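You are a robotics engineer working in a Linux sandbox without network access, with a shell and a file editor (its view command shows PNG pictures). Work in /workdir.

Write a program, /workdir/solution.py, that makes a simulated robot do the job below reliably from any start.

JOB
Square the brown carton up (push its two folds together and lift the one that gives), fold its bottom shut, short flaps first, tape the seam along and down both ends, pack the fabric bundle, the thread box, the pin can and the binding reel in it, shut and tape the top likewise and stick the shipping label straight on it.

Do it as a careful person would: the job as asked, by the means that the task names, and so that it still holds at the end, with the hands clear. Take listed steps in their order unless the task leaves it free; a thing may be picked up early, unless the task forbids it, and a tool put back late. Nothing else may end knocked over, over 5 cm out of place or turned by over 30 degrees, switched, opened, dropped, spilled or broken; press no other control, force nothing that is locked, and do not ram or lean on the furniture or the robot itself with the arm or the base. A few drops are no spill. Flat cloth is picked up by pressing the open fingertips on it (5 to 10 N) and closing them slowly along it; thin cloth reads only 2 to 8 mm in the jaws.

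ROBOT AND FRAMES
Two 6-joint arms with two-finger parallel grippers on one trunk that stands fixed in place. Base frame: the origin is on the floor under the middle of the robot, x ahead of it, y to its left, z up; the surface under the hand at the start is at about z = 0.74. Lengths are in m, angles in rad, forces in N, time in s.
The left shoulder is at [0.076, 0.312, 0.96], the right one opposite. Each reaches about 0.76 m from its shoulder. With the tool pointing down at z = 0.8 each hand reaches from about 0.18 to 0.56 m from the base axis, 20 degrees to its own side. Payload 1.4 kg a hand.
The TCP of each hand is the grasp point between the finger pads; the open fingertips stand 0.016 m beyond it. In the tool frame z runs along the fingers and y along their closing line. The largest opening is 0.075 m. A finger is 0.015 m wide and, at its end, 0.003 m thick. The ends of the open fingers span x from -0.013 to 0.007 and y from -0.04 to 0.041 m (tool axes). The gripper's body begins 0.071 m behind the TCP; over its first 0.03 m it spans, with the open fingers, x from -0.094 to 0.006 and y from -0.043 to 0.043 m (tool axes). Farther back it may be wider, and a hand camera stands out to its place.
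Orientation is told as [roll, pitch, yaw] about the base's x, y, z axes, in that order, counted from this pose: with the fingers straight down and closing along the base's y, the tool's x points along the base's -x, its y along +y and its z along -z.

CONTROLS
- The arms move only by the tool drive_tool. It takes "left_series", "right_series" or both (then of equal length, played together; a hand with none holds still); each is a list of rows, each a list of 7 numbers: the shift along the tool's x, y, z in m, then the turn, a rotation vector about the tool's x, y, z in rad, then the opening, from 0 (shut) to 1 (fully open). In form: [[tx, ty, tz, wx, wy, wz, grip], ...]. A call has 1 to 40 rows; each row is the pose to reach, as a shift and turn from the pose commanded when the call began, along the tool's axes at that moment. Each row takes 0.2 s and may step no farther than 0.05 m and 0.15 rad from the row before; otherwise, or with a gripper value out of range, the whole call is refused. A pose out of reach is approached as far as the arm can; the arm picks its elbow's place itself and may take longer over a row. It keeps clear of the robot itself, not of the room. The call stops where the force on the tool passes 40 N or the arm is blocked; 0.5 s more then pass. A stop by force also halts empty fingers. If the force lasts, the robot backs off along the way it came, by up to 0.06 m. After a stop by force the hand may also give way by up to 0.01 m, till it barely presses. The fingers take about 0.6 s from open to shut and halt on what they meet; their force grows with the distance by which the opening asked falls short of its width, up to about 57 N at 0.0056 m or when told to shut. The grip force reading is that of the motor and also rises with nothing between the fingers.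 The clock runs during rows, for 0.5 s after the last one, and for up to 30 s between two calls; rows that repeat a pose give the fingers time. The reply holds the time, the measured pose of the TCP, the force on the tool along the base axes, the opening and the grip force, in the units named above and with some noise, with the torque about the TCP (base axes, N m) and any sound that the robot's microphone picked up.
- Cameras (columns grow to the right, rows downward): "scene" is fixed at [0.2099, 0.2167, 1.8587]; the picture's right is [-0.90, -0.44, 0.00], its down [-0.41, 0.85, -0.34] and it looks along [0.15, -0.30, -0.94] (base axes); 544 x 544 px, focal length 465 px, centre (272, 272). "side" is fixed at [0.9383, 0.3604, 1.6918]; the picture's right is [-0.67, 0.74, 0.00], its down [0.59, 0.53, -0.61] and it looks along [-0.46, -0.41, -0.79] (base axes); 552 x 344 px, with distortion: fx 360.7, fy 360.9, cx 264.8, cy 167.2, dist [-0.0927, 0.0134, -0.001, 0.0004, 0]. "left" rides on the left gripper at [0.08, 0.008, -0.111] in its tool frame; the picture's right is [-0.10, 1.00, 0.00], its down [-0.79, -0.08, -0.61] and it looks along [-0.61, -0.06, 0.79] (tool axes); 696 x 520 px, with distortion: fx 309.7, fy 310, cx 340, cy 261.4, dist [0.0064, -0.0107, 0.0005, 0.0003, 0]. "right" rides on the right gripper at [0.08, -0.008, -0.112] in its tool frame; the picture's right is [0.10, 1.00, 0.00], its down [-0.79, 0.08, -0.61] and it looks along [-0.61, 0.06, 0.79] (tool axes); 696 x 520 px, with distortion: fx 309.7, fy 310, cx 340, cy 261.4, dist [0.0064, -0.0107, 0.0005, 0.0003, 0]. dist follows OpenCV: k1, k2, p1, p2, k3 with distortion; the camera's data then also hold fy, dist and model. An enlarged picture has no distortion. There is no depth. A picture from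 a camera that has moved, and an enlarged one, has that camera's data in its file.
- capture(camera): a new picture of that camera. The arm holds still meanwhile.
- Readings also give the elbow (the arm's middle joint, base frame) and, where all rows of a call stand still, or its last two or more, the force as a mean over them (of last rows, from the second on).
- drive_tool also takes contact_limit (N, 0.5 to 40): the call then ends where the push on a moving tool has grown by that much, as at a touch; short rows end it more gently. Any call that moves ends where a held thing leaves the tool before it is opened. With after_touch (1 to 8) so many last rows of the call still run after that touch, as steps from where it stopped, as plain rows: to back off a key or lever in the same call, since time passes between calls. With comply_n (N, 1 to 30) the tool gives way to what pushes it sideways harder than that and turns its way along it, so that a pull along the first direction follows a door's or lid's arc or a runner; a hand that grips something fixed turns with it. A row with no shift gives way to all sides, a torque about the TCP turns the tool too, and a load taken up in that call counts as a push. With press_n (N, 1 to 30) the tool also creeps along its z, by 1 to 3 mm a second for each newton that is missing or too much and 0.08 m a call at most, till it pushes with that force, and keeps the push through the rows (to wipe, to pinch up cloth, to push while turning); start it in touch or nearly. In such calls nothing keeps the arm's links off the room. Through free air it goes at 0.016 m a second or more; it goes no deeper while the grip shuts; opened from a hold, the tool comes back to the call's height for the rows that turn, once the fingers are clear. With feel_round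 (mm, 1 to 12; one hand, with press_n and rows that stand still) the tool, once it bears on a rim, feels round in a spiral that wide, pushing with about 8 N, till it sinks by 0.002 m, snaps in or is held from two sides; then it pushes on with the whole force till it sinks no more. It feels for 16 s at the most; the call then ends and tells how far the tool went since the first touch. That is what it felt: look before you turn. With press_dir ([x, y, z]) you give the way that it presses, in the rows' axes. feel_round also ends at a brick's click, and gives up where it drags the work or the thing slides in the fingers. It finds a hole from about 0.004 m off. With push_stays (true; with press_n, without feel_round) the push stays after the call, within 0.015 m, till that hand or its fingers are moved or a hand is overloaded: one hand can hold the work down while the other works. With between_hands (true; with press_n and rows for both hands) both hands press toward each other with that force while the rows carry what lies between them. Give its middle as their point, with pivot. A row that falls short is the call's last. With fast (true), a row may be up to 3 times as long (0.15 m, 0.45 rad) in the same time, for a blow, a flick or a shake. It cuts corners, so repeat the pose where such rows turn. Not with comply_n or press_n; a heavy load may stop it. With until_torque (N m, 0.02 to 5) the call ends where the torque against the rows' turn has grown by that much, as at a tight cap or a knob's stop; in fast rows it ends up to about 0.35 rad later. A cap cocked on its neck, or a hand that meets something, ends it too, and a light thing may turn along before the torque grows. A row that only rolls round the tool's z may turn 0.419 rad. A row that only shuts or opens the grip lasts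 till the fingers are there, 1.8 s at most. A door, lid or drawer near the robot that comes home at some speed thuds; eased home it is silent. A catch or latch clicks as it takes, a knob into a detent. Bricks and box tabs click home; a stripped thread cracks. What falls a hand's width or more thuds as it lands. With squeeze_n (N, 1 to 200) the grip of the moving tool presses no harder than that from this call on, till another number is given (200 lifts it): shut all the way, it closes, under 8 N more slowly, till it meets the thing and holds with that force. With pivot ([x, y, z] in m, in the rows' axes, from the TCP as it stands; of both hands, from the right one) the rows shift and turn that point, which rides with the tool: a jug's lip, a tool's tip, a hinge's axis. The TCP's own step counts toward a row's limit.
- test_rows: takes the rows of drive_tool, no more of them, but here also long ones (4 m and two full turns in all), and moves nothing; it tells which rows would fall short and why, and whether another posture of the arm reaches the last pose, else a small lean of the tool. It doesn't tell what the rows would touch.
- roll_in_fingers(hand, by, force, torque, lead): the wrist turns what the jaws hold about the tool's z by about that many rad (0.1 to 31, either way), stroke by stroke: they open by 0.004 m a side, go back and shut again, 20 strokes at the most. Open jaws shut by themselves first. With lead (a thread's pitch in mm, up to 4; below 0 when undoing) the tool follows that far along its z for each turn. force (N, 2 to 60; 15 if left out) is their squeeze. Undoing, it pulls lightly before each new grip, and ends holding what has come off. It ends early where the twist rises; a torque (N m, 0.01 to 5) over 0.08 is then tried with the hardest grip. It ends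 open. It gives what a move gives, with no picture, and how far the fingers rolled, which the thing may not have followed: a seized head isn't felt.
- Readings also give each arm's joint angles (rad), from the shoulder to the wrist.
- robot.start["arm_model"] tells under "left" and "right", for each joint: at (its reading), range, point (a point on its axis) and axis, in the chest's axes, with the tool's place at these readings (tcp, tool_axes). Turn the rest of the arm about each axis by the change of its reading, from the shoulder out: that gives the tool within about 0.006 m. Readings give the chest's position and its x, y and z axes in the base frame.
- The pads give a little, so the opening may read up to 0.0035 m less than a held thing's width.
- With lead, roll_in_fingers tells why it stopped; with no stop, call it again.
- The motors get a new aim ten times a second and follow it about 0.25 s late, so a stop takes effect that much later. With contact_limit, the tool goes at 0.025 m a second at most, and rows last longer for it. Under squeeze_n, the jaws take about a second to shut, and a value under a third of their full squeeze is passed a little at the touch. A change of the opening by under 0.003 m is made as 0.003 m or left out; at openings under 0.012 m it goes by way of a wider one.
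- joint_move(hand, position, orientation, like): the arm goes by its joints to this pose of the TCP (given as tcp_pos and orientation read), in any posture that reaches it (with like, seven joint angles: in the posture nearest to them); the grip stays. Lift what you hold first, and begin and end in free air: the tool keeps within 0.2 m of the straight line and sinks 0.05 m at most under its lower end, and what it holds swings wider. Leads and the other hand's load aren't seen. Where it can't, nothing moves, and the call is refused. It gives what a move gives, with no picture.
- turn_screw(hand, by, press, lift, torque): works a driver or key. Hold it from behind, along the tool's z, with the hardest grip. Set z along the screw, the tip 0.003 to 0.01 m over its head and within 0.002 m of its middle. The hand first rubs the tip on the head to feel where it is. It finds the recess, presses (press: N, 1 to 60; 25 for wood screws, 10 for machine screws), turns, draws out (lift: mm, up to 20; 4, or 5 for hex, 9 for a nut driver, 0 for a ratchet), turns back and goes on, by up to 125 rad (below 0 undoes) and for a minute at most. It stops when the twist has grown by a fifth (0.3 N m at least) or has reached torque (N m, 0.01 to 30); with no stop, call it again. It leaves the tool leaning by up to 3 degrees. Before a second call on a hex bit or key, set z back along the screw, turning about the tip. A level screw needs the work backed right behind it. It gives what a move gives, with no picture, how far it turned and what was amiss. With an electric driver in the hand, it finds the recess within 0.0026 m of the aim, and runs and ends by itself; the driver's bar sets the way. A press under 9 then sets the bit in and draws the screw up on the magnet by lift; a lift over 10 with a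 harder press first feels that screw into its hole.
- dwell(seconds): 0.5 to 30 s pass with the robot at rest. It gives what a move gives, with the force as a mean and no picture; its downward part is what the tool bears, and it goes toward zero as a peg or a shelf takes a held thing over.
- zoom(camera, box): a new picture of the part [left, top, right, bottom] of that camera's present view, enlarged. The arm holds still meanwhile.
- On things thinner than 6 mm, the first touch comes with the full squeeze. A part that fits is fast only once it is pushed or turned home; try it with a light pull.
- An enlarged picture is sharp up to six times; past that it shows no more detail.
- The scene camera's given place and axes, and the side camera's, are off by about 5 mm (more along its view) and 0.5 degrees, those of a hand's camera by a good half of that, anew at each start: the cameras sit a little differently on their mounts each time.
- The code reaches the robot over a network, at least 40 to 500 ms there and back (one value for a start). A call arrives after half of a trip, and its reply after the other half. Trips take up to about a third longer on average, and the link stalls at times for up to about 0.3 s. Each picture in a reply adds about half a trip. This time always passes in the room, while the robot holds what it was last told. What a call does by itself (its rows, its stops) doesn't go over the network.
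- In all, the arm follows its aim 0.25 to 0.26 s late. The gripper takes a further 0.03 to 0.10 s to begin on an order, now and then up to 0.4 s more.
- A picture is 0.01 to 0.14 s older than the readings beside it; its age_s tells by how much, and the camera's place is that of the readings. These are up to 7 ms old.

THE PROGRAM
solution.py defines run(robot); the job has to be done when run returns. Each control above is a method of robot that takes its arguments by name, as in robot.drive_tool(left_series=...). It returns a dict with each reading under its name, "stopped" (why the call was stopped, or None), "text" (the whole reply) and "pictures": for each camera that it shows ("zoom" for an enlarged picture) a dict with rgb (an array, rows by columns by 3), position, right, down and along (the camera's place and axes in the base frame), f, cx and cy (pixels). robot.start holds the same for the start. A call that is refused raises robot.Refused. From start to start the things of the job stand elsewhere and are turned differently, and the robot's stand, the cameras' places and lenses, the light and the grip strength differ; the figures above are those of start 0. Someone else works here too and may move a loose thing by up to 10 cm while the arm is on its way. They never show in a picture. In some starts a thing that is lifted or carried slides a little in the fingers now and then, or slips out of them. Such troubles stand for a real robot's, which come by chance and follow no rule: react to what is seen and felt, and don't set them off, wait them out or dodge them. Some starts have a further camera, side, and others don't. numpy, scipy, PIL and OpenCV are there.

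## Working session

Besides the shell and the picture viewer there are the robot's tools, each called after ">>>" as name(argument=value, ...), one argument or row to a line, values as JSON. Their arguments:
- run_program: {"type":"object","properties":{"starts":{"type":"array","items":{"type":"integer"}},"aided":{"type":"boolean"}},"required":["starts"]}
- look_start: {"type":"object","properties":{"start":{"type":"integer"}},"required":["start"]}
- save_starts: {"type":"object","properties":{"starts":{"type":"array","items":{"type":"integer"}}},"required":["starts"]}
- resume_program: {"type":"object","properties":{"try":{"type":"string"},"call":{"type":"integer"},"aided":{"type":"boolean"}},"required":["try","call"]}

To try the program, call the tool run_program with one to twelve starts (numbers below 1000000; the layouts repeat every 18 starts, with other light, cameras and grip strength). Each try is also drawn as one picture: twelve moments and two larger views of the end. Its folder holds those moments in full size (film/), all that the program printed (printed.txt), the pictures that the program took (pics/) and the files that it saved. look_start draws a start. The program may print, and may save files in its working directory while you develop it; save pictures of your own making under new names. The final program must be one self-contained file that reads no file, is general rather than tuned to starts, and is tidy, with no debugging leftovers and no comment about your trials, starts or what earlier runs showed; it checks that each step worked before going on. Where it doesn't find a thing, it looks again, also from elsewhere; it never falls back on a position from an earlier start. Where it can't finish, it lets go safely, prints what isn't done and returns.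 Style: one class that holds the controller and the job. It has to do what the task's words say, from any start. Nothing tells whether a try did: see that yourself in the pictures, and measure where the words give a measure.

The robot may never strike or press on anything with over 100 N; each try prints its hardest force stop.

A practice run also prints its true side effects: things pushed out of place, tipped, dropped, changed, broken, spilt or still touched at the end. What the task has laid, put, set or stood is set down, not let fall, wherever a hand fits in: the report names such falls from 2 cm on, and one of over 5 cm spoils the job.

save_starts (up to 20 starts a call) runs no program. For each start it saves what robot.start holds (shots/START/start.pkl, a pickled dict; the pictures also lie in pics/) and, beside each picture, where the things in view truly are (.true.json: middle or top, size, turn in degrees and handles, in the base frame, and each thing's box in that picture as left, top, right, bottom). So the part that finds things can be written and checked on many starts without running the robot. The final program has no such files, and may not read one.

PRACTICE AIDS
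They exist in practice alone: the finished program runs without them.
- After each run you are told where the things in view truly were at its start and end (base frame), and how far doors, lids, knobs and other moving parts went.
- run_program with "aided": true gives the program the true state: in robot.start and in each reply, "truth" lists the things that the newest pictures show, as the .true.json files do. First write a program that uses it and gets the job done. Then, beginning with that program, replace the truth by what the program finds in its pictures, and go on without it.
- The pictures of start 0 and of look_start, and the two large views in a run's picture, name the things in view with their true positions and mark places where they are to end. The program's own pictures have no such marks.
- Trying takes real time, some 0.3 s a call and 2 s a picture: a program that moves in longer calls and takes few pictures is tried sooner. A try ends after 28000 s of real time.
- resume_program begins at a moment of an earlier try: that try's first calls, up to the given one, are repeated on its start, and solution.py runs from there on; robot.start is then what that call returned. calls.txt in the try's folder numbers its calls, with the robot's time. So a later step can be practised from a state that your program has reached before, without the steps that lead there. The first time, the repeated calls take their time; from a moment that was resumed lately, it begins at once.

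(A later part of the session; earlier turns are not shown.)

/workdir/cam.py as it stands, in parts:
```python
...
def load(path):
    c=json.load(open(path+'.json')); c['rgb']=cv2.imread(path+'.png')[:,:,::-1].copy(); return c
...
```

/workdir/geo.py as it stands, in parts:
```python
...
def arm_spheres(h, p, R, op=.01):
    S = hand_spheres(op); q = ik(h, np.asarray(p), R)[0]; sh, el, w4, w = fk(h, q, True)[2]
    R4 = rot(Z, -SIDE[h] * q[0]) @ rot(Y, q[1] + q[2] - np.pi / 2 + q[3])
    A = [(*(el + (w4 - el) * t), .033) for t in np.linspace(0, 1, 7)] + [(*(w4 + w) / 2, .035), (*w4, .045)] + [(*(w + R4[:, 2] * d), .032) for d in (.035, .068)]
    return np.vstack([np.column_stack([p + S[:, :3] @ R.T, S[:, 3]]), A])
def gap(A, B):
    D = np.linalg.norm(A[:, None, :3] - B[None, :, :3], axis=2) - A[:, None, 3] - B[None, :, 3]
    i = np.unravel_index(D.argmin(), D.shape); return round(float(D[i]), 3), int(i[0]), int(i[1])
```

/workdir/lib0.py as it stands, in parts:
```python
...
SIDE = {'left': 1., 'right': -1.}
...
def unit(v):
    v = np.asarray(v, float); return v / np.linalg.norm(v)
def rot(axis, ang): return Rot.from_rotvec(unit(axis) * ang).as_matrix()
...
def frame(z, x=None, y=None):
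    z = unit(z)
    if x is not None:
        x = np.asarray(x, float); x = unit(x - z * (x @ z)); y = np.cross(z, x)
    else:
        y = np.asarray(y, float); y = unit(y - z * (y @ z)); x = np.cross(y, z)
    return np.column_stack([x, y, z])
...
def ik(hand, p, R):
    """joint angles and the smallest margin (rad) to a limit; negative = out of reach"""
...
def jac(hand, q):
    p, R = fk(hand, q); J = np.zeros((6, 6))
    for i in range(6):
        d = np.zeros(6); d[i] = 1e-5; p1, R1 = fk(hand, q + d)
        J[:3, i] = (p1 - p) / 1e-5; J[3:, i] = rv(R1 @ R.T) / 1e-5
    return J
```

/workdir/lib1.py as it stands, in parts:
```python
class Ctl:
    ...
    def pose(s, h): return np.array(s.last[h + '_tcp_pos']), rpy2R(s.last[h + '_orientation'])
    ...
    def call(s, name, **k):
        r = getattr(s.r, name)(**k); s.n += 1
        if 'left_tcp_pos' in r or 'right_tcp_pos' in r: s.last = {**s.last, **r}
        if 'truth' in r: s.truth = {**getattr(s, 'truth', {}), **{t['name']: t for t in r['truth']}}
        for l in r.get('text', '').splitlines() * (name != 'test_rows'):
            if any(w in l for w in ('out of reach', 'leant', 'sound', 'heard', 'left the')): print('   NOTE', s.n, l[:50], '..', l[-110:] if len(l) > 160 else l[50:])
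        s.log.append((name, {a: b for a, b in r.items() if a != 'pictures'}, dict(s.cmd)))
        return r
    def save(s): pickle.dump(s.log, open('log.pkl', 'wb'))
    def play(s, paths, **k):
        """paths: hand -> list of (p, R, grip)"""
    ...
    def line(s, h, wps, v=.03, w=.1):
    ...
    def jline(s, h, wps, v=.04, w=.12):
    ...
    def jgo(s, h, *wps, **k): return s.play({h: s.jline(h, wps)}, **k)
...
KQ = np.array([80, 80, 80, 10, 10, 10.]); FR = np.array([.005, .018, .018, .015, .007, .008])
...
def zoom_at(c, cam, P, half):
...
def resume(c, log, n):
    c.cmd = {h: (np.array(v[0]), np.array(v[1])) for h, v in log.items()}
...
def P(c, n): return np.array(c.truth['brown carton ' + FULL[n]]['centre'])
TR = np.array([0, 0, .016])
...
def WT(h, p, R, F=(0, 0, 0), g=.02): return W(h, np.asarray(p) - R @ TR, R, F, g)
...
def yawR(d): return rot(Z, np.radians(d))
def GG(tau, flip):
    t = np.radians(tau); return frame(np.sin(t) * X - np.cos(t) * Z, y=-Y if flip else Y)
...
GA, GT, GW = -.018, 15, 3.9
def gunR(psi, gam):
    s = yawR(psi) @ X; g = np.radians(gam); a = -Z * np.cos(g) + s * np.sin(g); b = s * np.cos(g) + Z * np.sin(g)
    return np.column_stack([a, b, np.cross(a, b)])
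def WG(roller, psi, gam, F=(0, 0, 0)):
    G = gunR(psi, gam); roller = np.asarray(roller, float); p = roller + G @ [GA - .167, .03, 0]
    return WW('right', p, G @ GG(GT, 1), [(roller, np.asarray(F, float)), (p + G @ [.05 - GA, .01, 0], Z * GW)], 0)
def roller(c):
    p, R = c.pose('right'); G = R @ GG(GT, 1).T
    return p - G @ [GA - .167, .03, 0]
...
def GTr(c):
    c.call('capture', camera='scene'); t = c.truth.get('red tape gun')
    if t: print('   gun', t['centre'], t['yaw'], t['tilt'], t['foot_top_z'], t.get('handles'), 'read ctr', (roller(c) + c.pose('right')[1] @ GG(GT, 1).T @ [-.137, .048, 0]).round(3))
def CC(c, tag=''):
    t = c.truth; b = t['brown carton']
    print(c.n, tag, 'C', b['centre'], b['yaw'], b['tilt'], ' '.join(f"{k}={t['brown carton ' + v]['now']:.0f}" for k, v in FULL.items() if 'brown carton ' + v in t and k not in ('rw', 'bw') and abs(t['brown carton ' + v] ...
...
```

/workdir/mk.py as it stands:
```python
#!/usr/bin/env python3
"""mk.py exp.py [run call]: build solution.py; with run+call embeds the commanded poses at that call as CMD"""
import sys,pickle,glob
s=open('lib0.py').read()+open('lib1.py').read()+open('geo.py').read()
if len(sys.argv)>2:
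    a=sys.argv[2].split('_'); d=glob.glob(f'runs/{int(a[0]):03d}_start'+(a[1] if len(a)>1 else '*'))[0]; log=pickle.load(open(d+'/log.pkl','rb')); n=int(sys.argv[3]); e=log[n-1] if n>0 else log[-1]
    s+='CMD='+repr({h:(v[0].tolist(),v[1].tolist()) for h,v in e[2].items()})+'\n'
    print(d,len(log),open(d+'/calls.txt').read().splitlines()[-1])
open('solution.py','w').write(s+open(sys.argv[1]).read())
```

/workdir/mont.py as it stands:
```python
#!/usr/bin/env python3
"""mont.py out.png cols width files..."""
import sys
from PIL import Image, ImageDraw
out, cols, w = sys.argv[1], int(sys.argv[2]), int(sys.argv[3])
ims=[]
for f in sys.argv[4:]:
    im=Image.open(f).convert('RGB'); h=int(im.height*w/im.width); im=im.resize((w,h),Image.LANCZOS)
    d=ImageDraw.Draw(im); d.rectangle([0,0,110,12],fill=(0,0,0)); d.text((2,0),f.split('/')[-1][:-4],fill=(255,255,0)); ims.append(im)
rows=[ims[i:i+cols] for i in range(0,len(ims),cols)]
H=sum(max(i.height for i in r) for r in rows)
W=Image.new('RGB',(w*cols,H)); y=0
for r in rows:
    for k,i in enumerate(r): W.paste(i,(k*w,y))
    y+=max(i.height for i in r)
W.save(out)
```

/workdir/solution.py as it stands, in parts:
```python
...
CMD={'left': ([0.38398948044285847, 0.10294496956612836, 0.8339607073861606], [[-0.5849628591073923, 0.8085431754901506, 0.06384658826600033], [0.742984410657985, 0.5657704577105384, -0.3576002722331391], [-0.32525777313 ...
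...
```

>>> resume_program(
  try="045_start5",
  call=108,
  aided=true,
)

```text
start 5: the program ran to its end; ended at 236 s after 8 calls; force stops 0; side effects: wr carton back bottom is still touched; wr carton front bottom is still touched; wr gun is still touched; picture: runs/046_start5/film.png
truly, at the start (base frame, m): brown carton middle [0.499, 0.164, 0.742], turned -90.0 degrees; fabric bundle middle [0.415, 0.359, 0.756], turned 75.0 degrees; brown carton inside top [0.462, 0.164, 0.821], turned -90.0 degrees; thread box middle [0.518, 0.42, 0.755], turned -93.0 degrees; pin can middle [0.438, -0.167, 0.753], turned -144.0 degrees; binding reel middle [0.44, -0.312, 0.757], turned 58.0 degrees; shipping label middle [0.635, 0.4, 0.815], turned -76.0 degrees
truly, at the end (base frame, m): brown carton middle [0.418, -0.036, 0.862], turned -59.0 degrees; fabric bundle middle [0.415, 0.359, 0.756], turned 75.0 degrees; brown carton inside top [0.486, 0.005, 0.9], turned -59.0 degrees; thread box middle [0.518, 0.42, 0.755], turned -93.0 degrees; pin can middle [0.436, -0.169, 0.753], turned -144.0 degrees; binding reel middle [0.436, -0.315, 0.757], turned 59.0 degrees; shipping label middle [0.635, 0.4, 0.815], turned -76.0 degrees; brown carton left bottom flap middle [0.453, 0.06, 0.902], turned to 90.0 degrees (shut 90.0, open 0.0); brown carton back bottom flap middle [0.52, 0.026, 0.906], turned to 89.6 degrees (shut 90.0, open 0.0); brown carton front bottom flap middle [0.451, -0.016, 0.906], turned to 90.3 degrees (shut 90.0, open 0.0); brown carton left wall middle [0.432, 0.093, 0.862], turned to 89.9 degrees (shut 90.0, open 0.0); red tape gun middle [0.553, -0.13, 1.017], turned -107.0 degrees; brown carton back wall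 middle [0.554, 0.046, 0.862], turned to 90.1 degrees (shut 90.0, open 0.0); brown carton right bottom flap middle [0.519, -0.049, 0.902], turned to 90.0 degrees (shut 90.0, open 0.0); brown carton left top flap middle [0.432, 0.094, 0.783], turned to -1.2 degrees (shut 90.0, open 0.0); brown carton right wall middle [0.54, -0.083, 0.862], turned to 89.9 degrees (shut 90.0, open 0.0)
truly, parts that move: brown carton left bottom flap turns from 90 (shut) to 0 (open) degrees: 90 at the start, 90 to 90 on the way, 90 at the end; brown carton front bottom flap turns from 90 (shut) to 0 (open) degrees: 90.3 at the start, 90.3 to 90.3 on the way, 90.3 at the end; brown carton back bottom flap turns from 90 (shut) to 0 (open) degrees: 88.1 at the start, 88.1 to 89.6 on the way, 89.6 at the end; brown carton left wall turns from 90 (shut) to 0 (open) degrees: 89.8 at the start, 89.8 to 89.9 on the way, 89.9 at the end; brown carton back wall turns from 90 (shut) to 0 (open) degrees: 90.2 at the start, 90.1 to 90.2 on the way, 90.1 at the end; brown carton right bottom flap turns from 90 (shut) to 0 (open) degrees: 90 at the start, 90 to 90 on the way, 90 at the end; brown carton left top flap turns from 90 (shut) to 0 (open) degrees: -1.2 at the start, -1.2 to -1.2 on the way, -1.2 at the end; brown carton right wall turns from 90 (shut) to 0 (open) degrees: 89.8 at the start, 89.8 to 89.9 on the way, 89.9 at the end
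1 press u,m,z [ 0.108 -0.001 -0.047] F [-5.5  2.7 -2.5]
   NOTE 3 heard: rip .. 
3 up u,m,z [ 0.107  0.002 -0.025] F [-5.2 -0.1  1.1]
   NOTE 4 heard: rip .. 
4 corner u,m,z [ 0.109 -0.032 -0.021] F [-2.7  0.7 -1.9]
4  C [0.418, -0.036, 0.862] -59.0 90 lbf=90 rbf=90 fbf=90 bbf=90 lw=90
5 top u,m,z [ 0.109 -0.035 -0.029] F [-5.   0.7 -0.9]
5  C [0.418, -0.036, 0.862] -59.0 90 lbf=90 rbf=90 fbf=90 bbf=90 lw=90
   gun [0.553, -0.13, 1.017] -107.0 82 [0.854, 1.18] [[0.551, -0.097, 1.106]] read ctr [ 0.551 -0.129  1.015]
['fabric bundle', 'thread box', 'pin can', 'binding reel', 'shipping label', 'red tape gun']
rce: 51.2
right_joint angles: [0.363, 0.206, 0.0, 1.674, 0.124, 1.492, -0.119]
right_elbow: [0.1289, -0.2739, 1.2181]
right joints allow a turn about the tool's z of: [2.094, -1.92]
chest position: [-0.0001, -0.0001, 0.96]
chest axes: [[1.0, 0.0, 0.0001], [0.0, 1.0, 0.0002], [-0.0001, -0.0002, 1.0]]
```

```bash
cd /workdir && ls runs/046_start5/pics; cat > t.py <<'E'
exec(open('lib0.py').read()+open('lib1.py').read())
import sys
log=pickle.load(open(f'runs/{sys.argv[1]}_start5/log.pkl','rb')); h='right'
for i,(n,r,cmd) in enumerate(log,1):
    if n=='drive_tool':
        q=np.array(r[h+'_joint angles'])[[0,1,3,4,5,6]]; qc=ik(h,*cmd[h])[0]
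        print(i,'q',q.round(2),'tau',((qc-q)*KQ).round(2),'ft',r[h+'_ft_force'],r[h+'_ft_torque'],r[h+'_opening'],[l for l in r['text'].splitlines() if 'heard' in l])
E
python3 t.py 046; python3 mont.py v/m.png 2 600 $(ls runs/046_start5/pics/*zoom.png | tail -1) $(ls runs/046_start5/pics/*scene.png | tail -1)
```

```text
153_zoom.json
153_zoom.png
160_side.json
160_side.png
161_zoom.json
161_zoom.png
162_scene.json
162_scene.png
1 q [ 0.27  0.24  1.82 -0.18  1.29 -0.05] tau [ 3.57 -2.85 -1.33 -0.64 -1.08  1.08] ft [4.0, -4.7, -4.1] [-0.93, -0.31, 0.02] 0.0218 []
3 q [ 0.27  0.22  1.76 -0.11  1.29 -0.05] tau [ 3.17 -3.43 -3.33 -0.55 -1.15  1.13] ft [0.8, -4.6, -8.2] [-0.82, -0.54, -0.06] 0.0218 ['heard: rip']
4 q [ 0.3   0.21  1.65  0.13  1.36 -0.09] tau [ 1.41 -0.87 -1.35 -0.43 -0.57  0.53] ft [0.8, -3.2, -3.3] [-0.32, -0.28, 0.15] 0.0218 ['heard: rip']
5 q [ 0.36  0.21  1.67  0.12  1.49 -0.12] tau [ 3.19 -2.59 -0.45 -0.53 -1.03  1.03] ft [8.3, -3.9, -1.0] [-0.77, -0.38, 0.25] 0.0218 []
```

View /workdir/v/m.png

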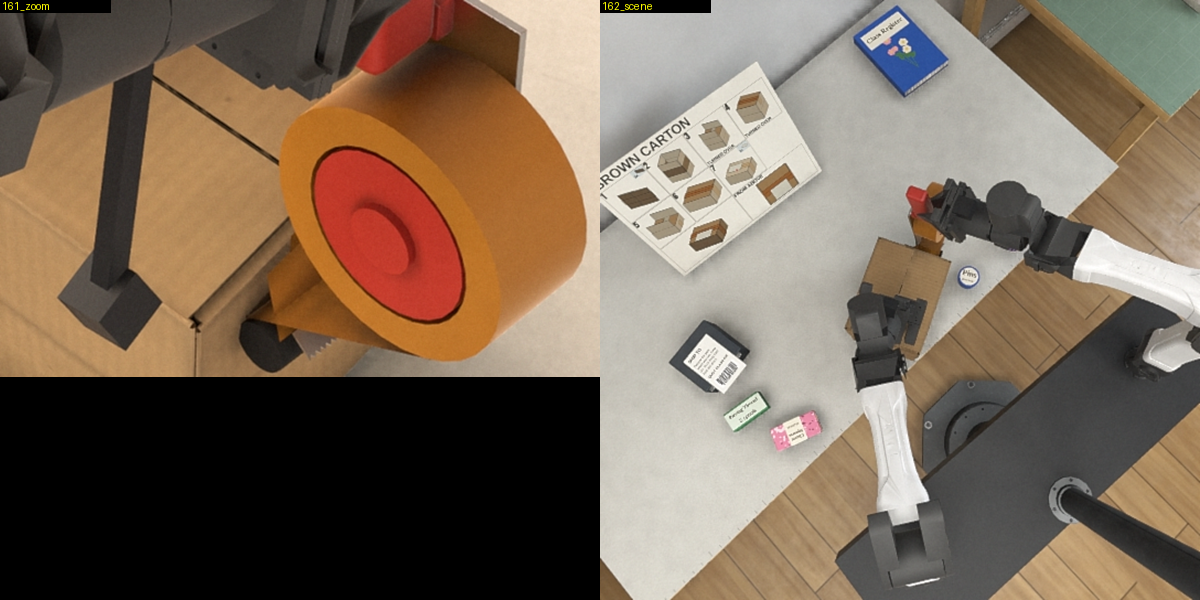

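```bash
cd /workdir && cat >> lib1.py <<'E'
class Gun:
    """roller servo; coordinates u (along s), m, z from the top's centre C"""
    def __init__(g, c, C, psi):
        g.c = c; g.C = np.asarray(C, float); g.psi = psi; g.s = yawR(psi) @ X; g.B = np.column_stack([g.s, np.cross(Z, g.s), Z]); g.o = np.zeros(3)
    def pos(g): return g.B.T @ (roller(g.c) - g.C)
    def force(g):
        c = g.c; h = 'right'; q = c.q(h); e = (ik(h, *c.cmd[h])[0] - q) * KQ; J = jac(h, q); p, R = c.pose(h); G = R @ GG(GT, 1).T
        e = e - J[:3].T @ Z * GW - J[3:].T @ np.cross(G @ [.05 - GA, .01, 0], Z * GW)
        M = np.column_stack([J[:3].T @ f + J[3:].T @ np.cross(roller(c) - p, f) for f in (g.s, Z)]); w = 1 / (FR * KQ)
        return np.linalg.lstsq(M * w[:, None], e * w, rcond=None)[0]
    def wp(g, u, z, gam, fs=0, fz=0): return WG(g.C + g.B @ (np.array([u, 0, z]) + g.o), g.psi, gam, g.s * fs + Z * fz)
    def go(g, *wps, tag='', v=.006, **k):
        r = g.c.go('right', *[g.wp(*w) for w in wps], v=v, **k); t = g.c.truth['brown carton'] if hasattr(g.c, 'truth') else {}
        print(g.c.n, tag, 'want', tuple(round(float(a), 3) for a in wps[-1]), 'at', (g.pos() * 1000).round().astype(int), 'F', g.force().round(1), t.get('centre'), t.get('yaw'), t.get('tilt'))
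E
sed -i "s/print('   NOTE', s.n, l\[:50\], '..', l\[-110:\] if len(l) > 160 else l\[50:\])/print('   NOTE', s.n, l[:50], l[-110:] if len(l) > 160 else l[50:])/" lib1.py
cat > e22.py <<'E'
def run(robot):
    c = Ctl(robot); resume(c,CMD,0); c.grip={'left':1,'right':0}; h='right'
    g=Gun(c,[.4865,.005,.906],-59)
    g.go((.135,-.045,0)); g.o[1:]-=(g.pos()-[0,0,-.045])[1:]; g.go((.125,-.045,0),(.112,-.045,0,-3),tag='press')
    uw=g.pos()[0]; T=0
    for z in (-.03,-.015,0,.012,.022):
        g.go((uw,z,0,-3,T)); T=max(0,g.force()[1])*.8
    zoom_at(c,'side',g.C+g.s*.1,.1)
    g.go((uw-.012,.022,0,-2,T*.5)); g.go((uw-.025,.016,0,-3,0));  g.go((uw-.035,.016,0,-3,-3)); g.go((uw-.055,.016,0,-3,-4))
    CC(c); zoom_at(c,'side',g.C+g.s*.1,.12); GTr(c)
    c.save()
E
python3 mk.py e22.py 45 0 && python3 dry.py 5 45
```

```text
runs/045_start5 18 108 221.2 s zoom
dry ok
```

>>> resume_program(
  try="045_start5",
  call=108,
  aided=true,
)

```text
start 5: the program ran to its end; ended at 239 s after 15 calls; force stops 0; side effects: wr carton back bottom is still touched; wr carton front bottom is still touched; wr gun is still touched; picture: runs/047_start5/film.png
truly, at the start (base frame, m): brown carton middle [0.499, 0.164, 0.742], turned -90.0 degrees; fabric bundle middle [0.415, 0.359, 0.756], turned 75.0 degrees; brown carton inside top [0.462, 0.164, 0.821], turned -90.0 degrees; thread box middle [0.518, 0.42, 0.755], turned -93.0 degrees; pin can middle [0.438, -0.167, 0.753], turned -144.0 degrees; binding reel middle [0.44, -0.312, 0.757], turned 58.0 degrees; shipping label middle [0.635, 0.4, 0.815], turned -76.0 degrees
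truly, at the end (base frame, m): brown carton middle [0.417, -0.037, 0.862], turned -59.0 degrees; fabric bundle middle [0.415, 0.359, 0.756], turned 75.0 degrees; brown carton inside top [0.485, 0.005, 0.9], turned -59.0 degrees; thread box middle [0.518, 0.42, 0.755], turned -93.0 degrees; pin can middle [0.436, -0.169, 0.753], turned -144.0 degrees; binding reel middle [0.436, -0.315, 0.757], turned 59.0 degrees; shipping label middle [0.635, 0.4, 0.815], turned -76.0 degrees; brown carton left bottom flap middle [0.452, 0.059, 0.902], turned to 90.0 degrees (shut 90.0, open 0.0); brown carton back bottom flap middle [0.52, 0.025, 0.906], turned to 90.3 degrees (shut 90.0, open 0.0); brown carton front bottom flap middle [0.451, -0.016, 0.906], turned to 90.3 degrees (shut 90.0, open 0.0); brown carton left wall middle [0.432, 0.093, 0.862], turned to 89.9 degrees (shut 90.0, open 0.0); red tape gun middle [0.533, -0.054, 1.06], turned 104.0 degrees; brown carton back wall middle [0.554, 0.046, 0.862], turned to 90.1 degrees (shut 90.0, open 0.0); brown carton right bottom flap middle [0.518, -0.05, 0.902], turned to 90.0 degrees (shut 90.0, open 0.0); brown carton left top flap middle [0.431, 0.094, 0.783], turned to -1.2 degrees (shut 90.0, open 0.0); brown carton right wall middle [0.539, -0.084, 0.862], turned to 89.9 degrees (shut 90.0, open 0.0)
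truly, parts that move: brown carton left bottom flap turns from 90 (shut) to 0 (open) degrees: 90 at the start, 90 to 90 on the way, 90 at the end; brown carton back bottom flap turns from 90 (shut) to 0 (open) degrees: 89.3 at the start, 89.3 to 90.3 on the way, 90.3 at the end; brown carton front bottom flap turns from 90 (shut) to 0 (open) degrees: 90.3 at the start, 90.3 to 90.3 on the way, 90.3 at the end; brown carton left wall turns from 90 (shut) to 0 (open) degrees: 89.9 at the start, 89.9 to 89.9 on the way, 89.9 at the end; brown carton back wall turns from 90 (shut) to 0 (open) degrees: 90.1 at the start, 90.1 to 90.1 on the way, 90.1 at the end; brown carton right bottom flap turns from 90 (shut) to 0 (open) degrees: 90 at the start, 90 to 90 on the way, 90 at the end; brown carton left top flap turns from 90 (shut) to 0 (open) degrees: -1.2 at the start, -1.2 to -1.2 on the way, -1.2 at the end; brown carton right wall turns from 90 (shut) to 0 (open) degrees: 89.9 at the start, 89.9 to 89.9 on the way, 89.9 at the end
1  want (0.135, -0.045, 0.0) at [132  -7 -55] F [0.3 1.1] [0.418, -0.036, 0.862] -59.0 90
2 press want (0.112, -0.045, 0.0, -3.0) at [110  -1 -48] F [-2.6  0.7] [0.418, -0.036, 0.862] -59.0 90
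3  want (0.11, -0.03, 0.0, -3.0, 0.0) at [110  -2 -37] F [-2.8  0.6] [0.418, -0.036, 0.862] -59.0 90
4  want (0.11, -0.015, 0.0, -3.0, 0.465) at [110   2 -19] F [-3.   0.9] [0.418, -0.036, 0.862] -59.0 90
5  want (0.11, 0.0, 0.0, -3.0, 0.703) at [110   4  -1] F [-2.9  1.1] [0.418, -0.036, 0.862] -59.0 90
6  want (0.11, 0.012, 0.0, -3.0, 0.898) at [81 11 19] F [-0.7 -0.4] [0.417, -0.037, 0.862] -59.0 90
7  want (0.11, 0.022, 0.0, -3.0, 0.0) at [75  1 20] F [-0.3 -0.3] [0.417, -0.037, 0.862] -59.0 90
10  want (0.098, 0.022, 0.0, -2.0, 0.0) at [71  2 21] F [0.4 0.2] [0.417, -0.037, 0.862] -59.0 90
11  want (0.085, 0.016, 0.0, -3.0, 0.0) at [47 -2 20] F [0.3 0.9] [0.417, -0.037, 0.862] -59.0 90
   NOTE 12 heard: rip 
12  want (0.075, 0.016, 0.0, -3.0, -3.0) at [42 -2 18] F [-0.1 -2.8] [0.417, -0.037, 0.862] -59.0 90
   NOTE 13 heard: rip 
13  want (0.055, 0.016, 0.0, -3.0, -4.0) at [24 -2 18] F [-0.4 -3.4] [0.417, -0.037, 0.862] -59.0 90
13  C [0.417, -0.037, 0.862] -59.0 90 lbf=90 rbf=90 fbf=90 bbf=90 lw=90
   gun [0.533, -0.054, 1.06] 104.0 90 [0.905, 1.215] [[0.524, -0.042, 1.154]] read ctr [ 0.534 -0.062  1.057]
```

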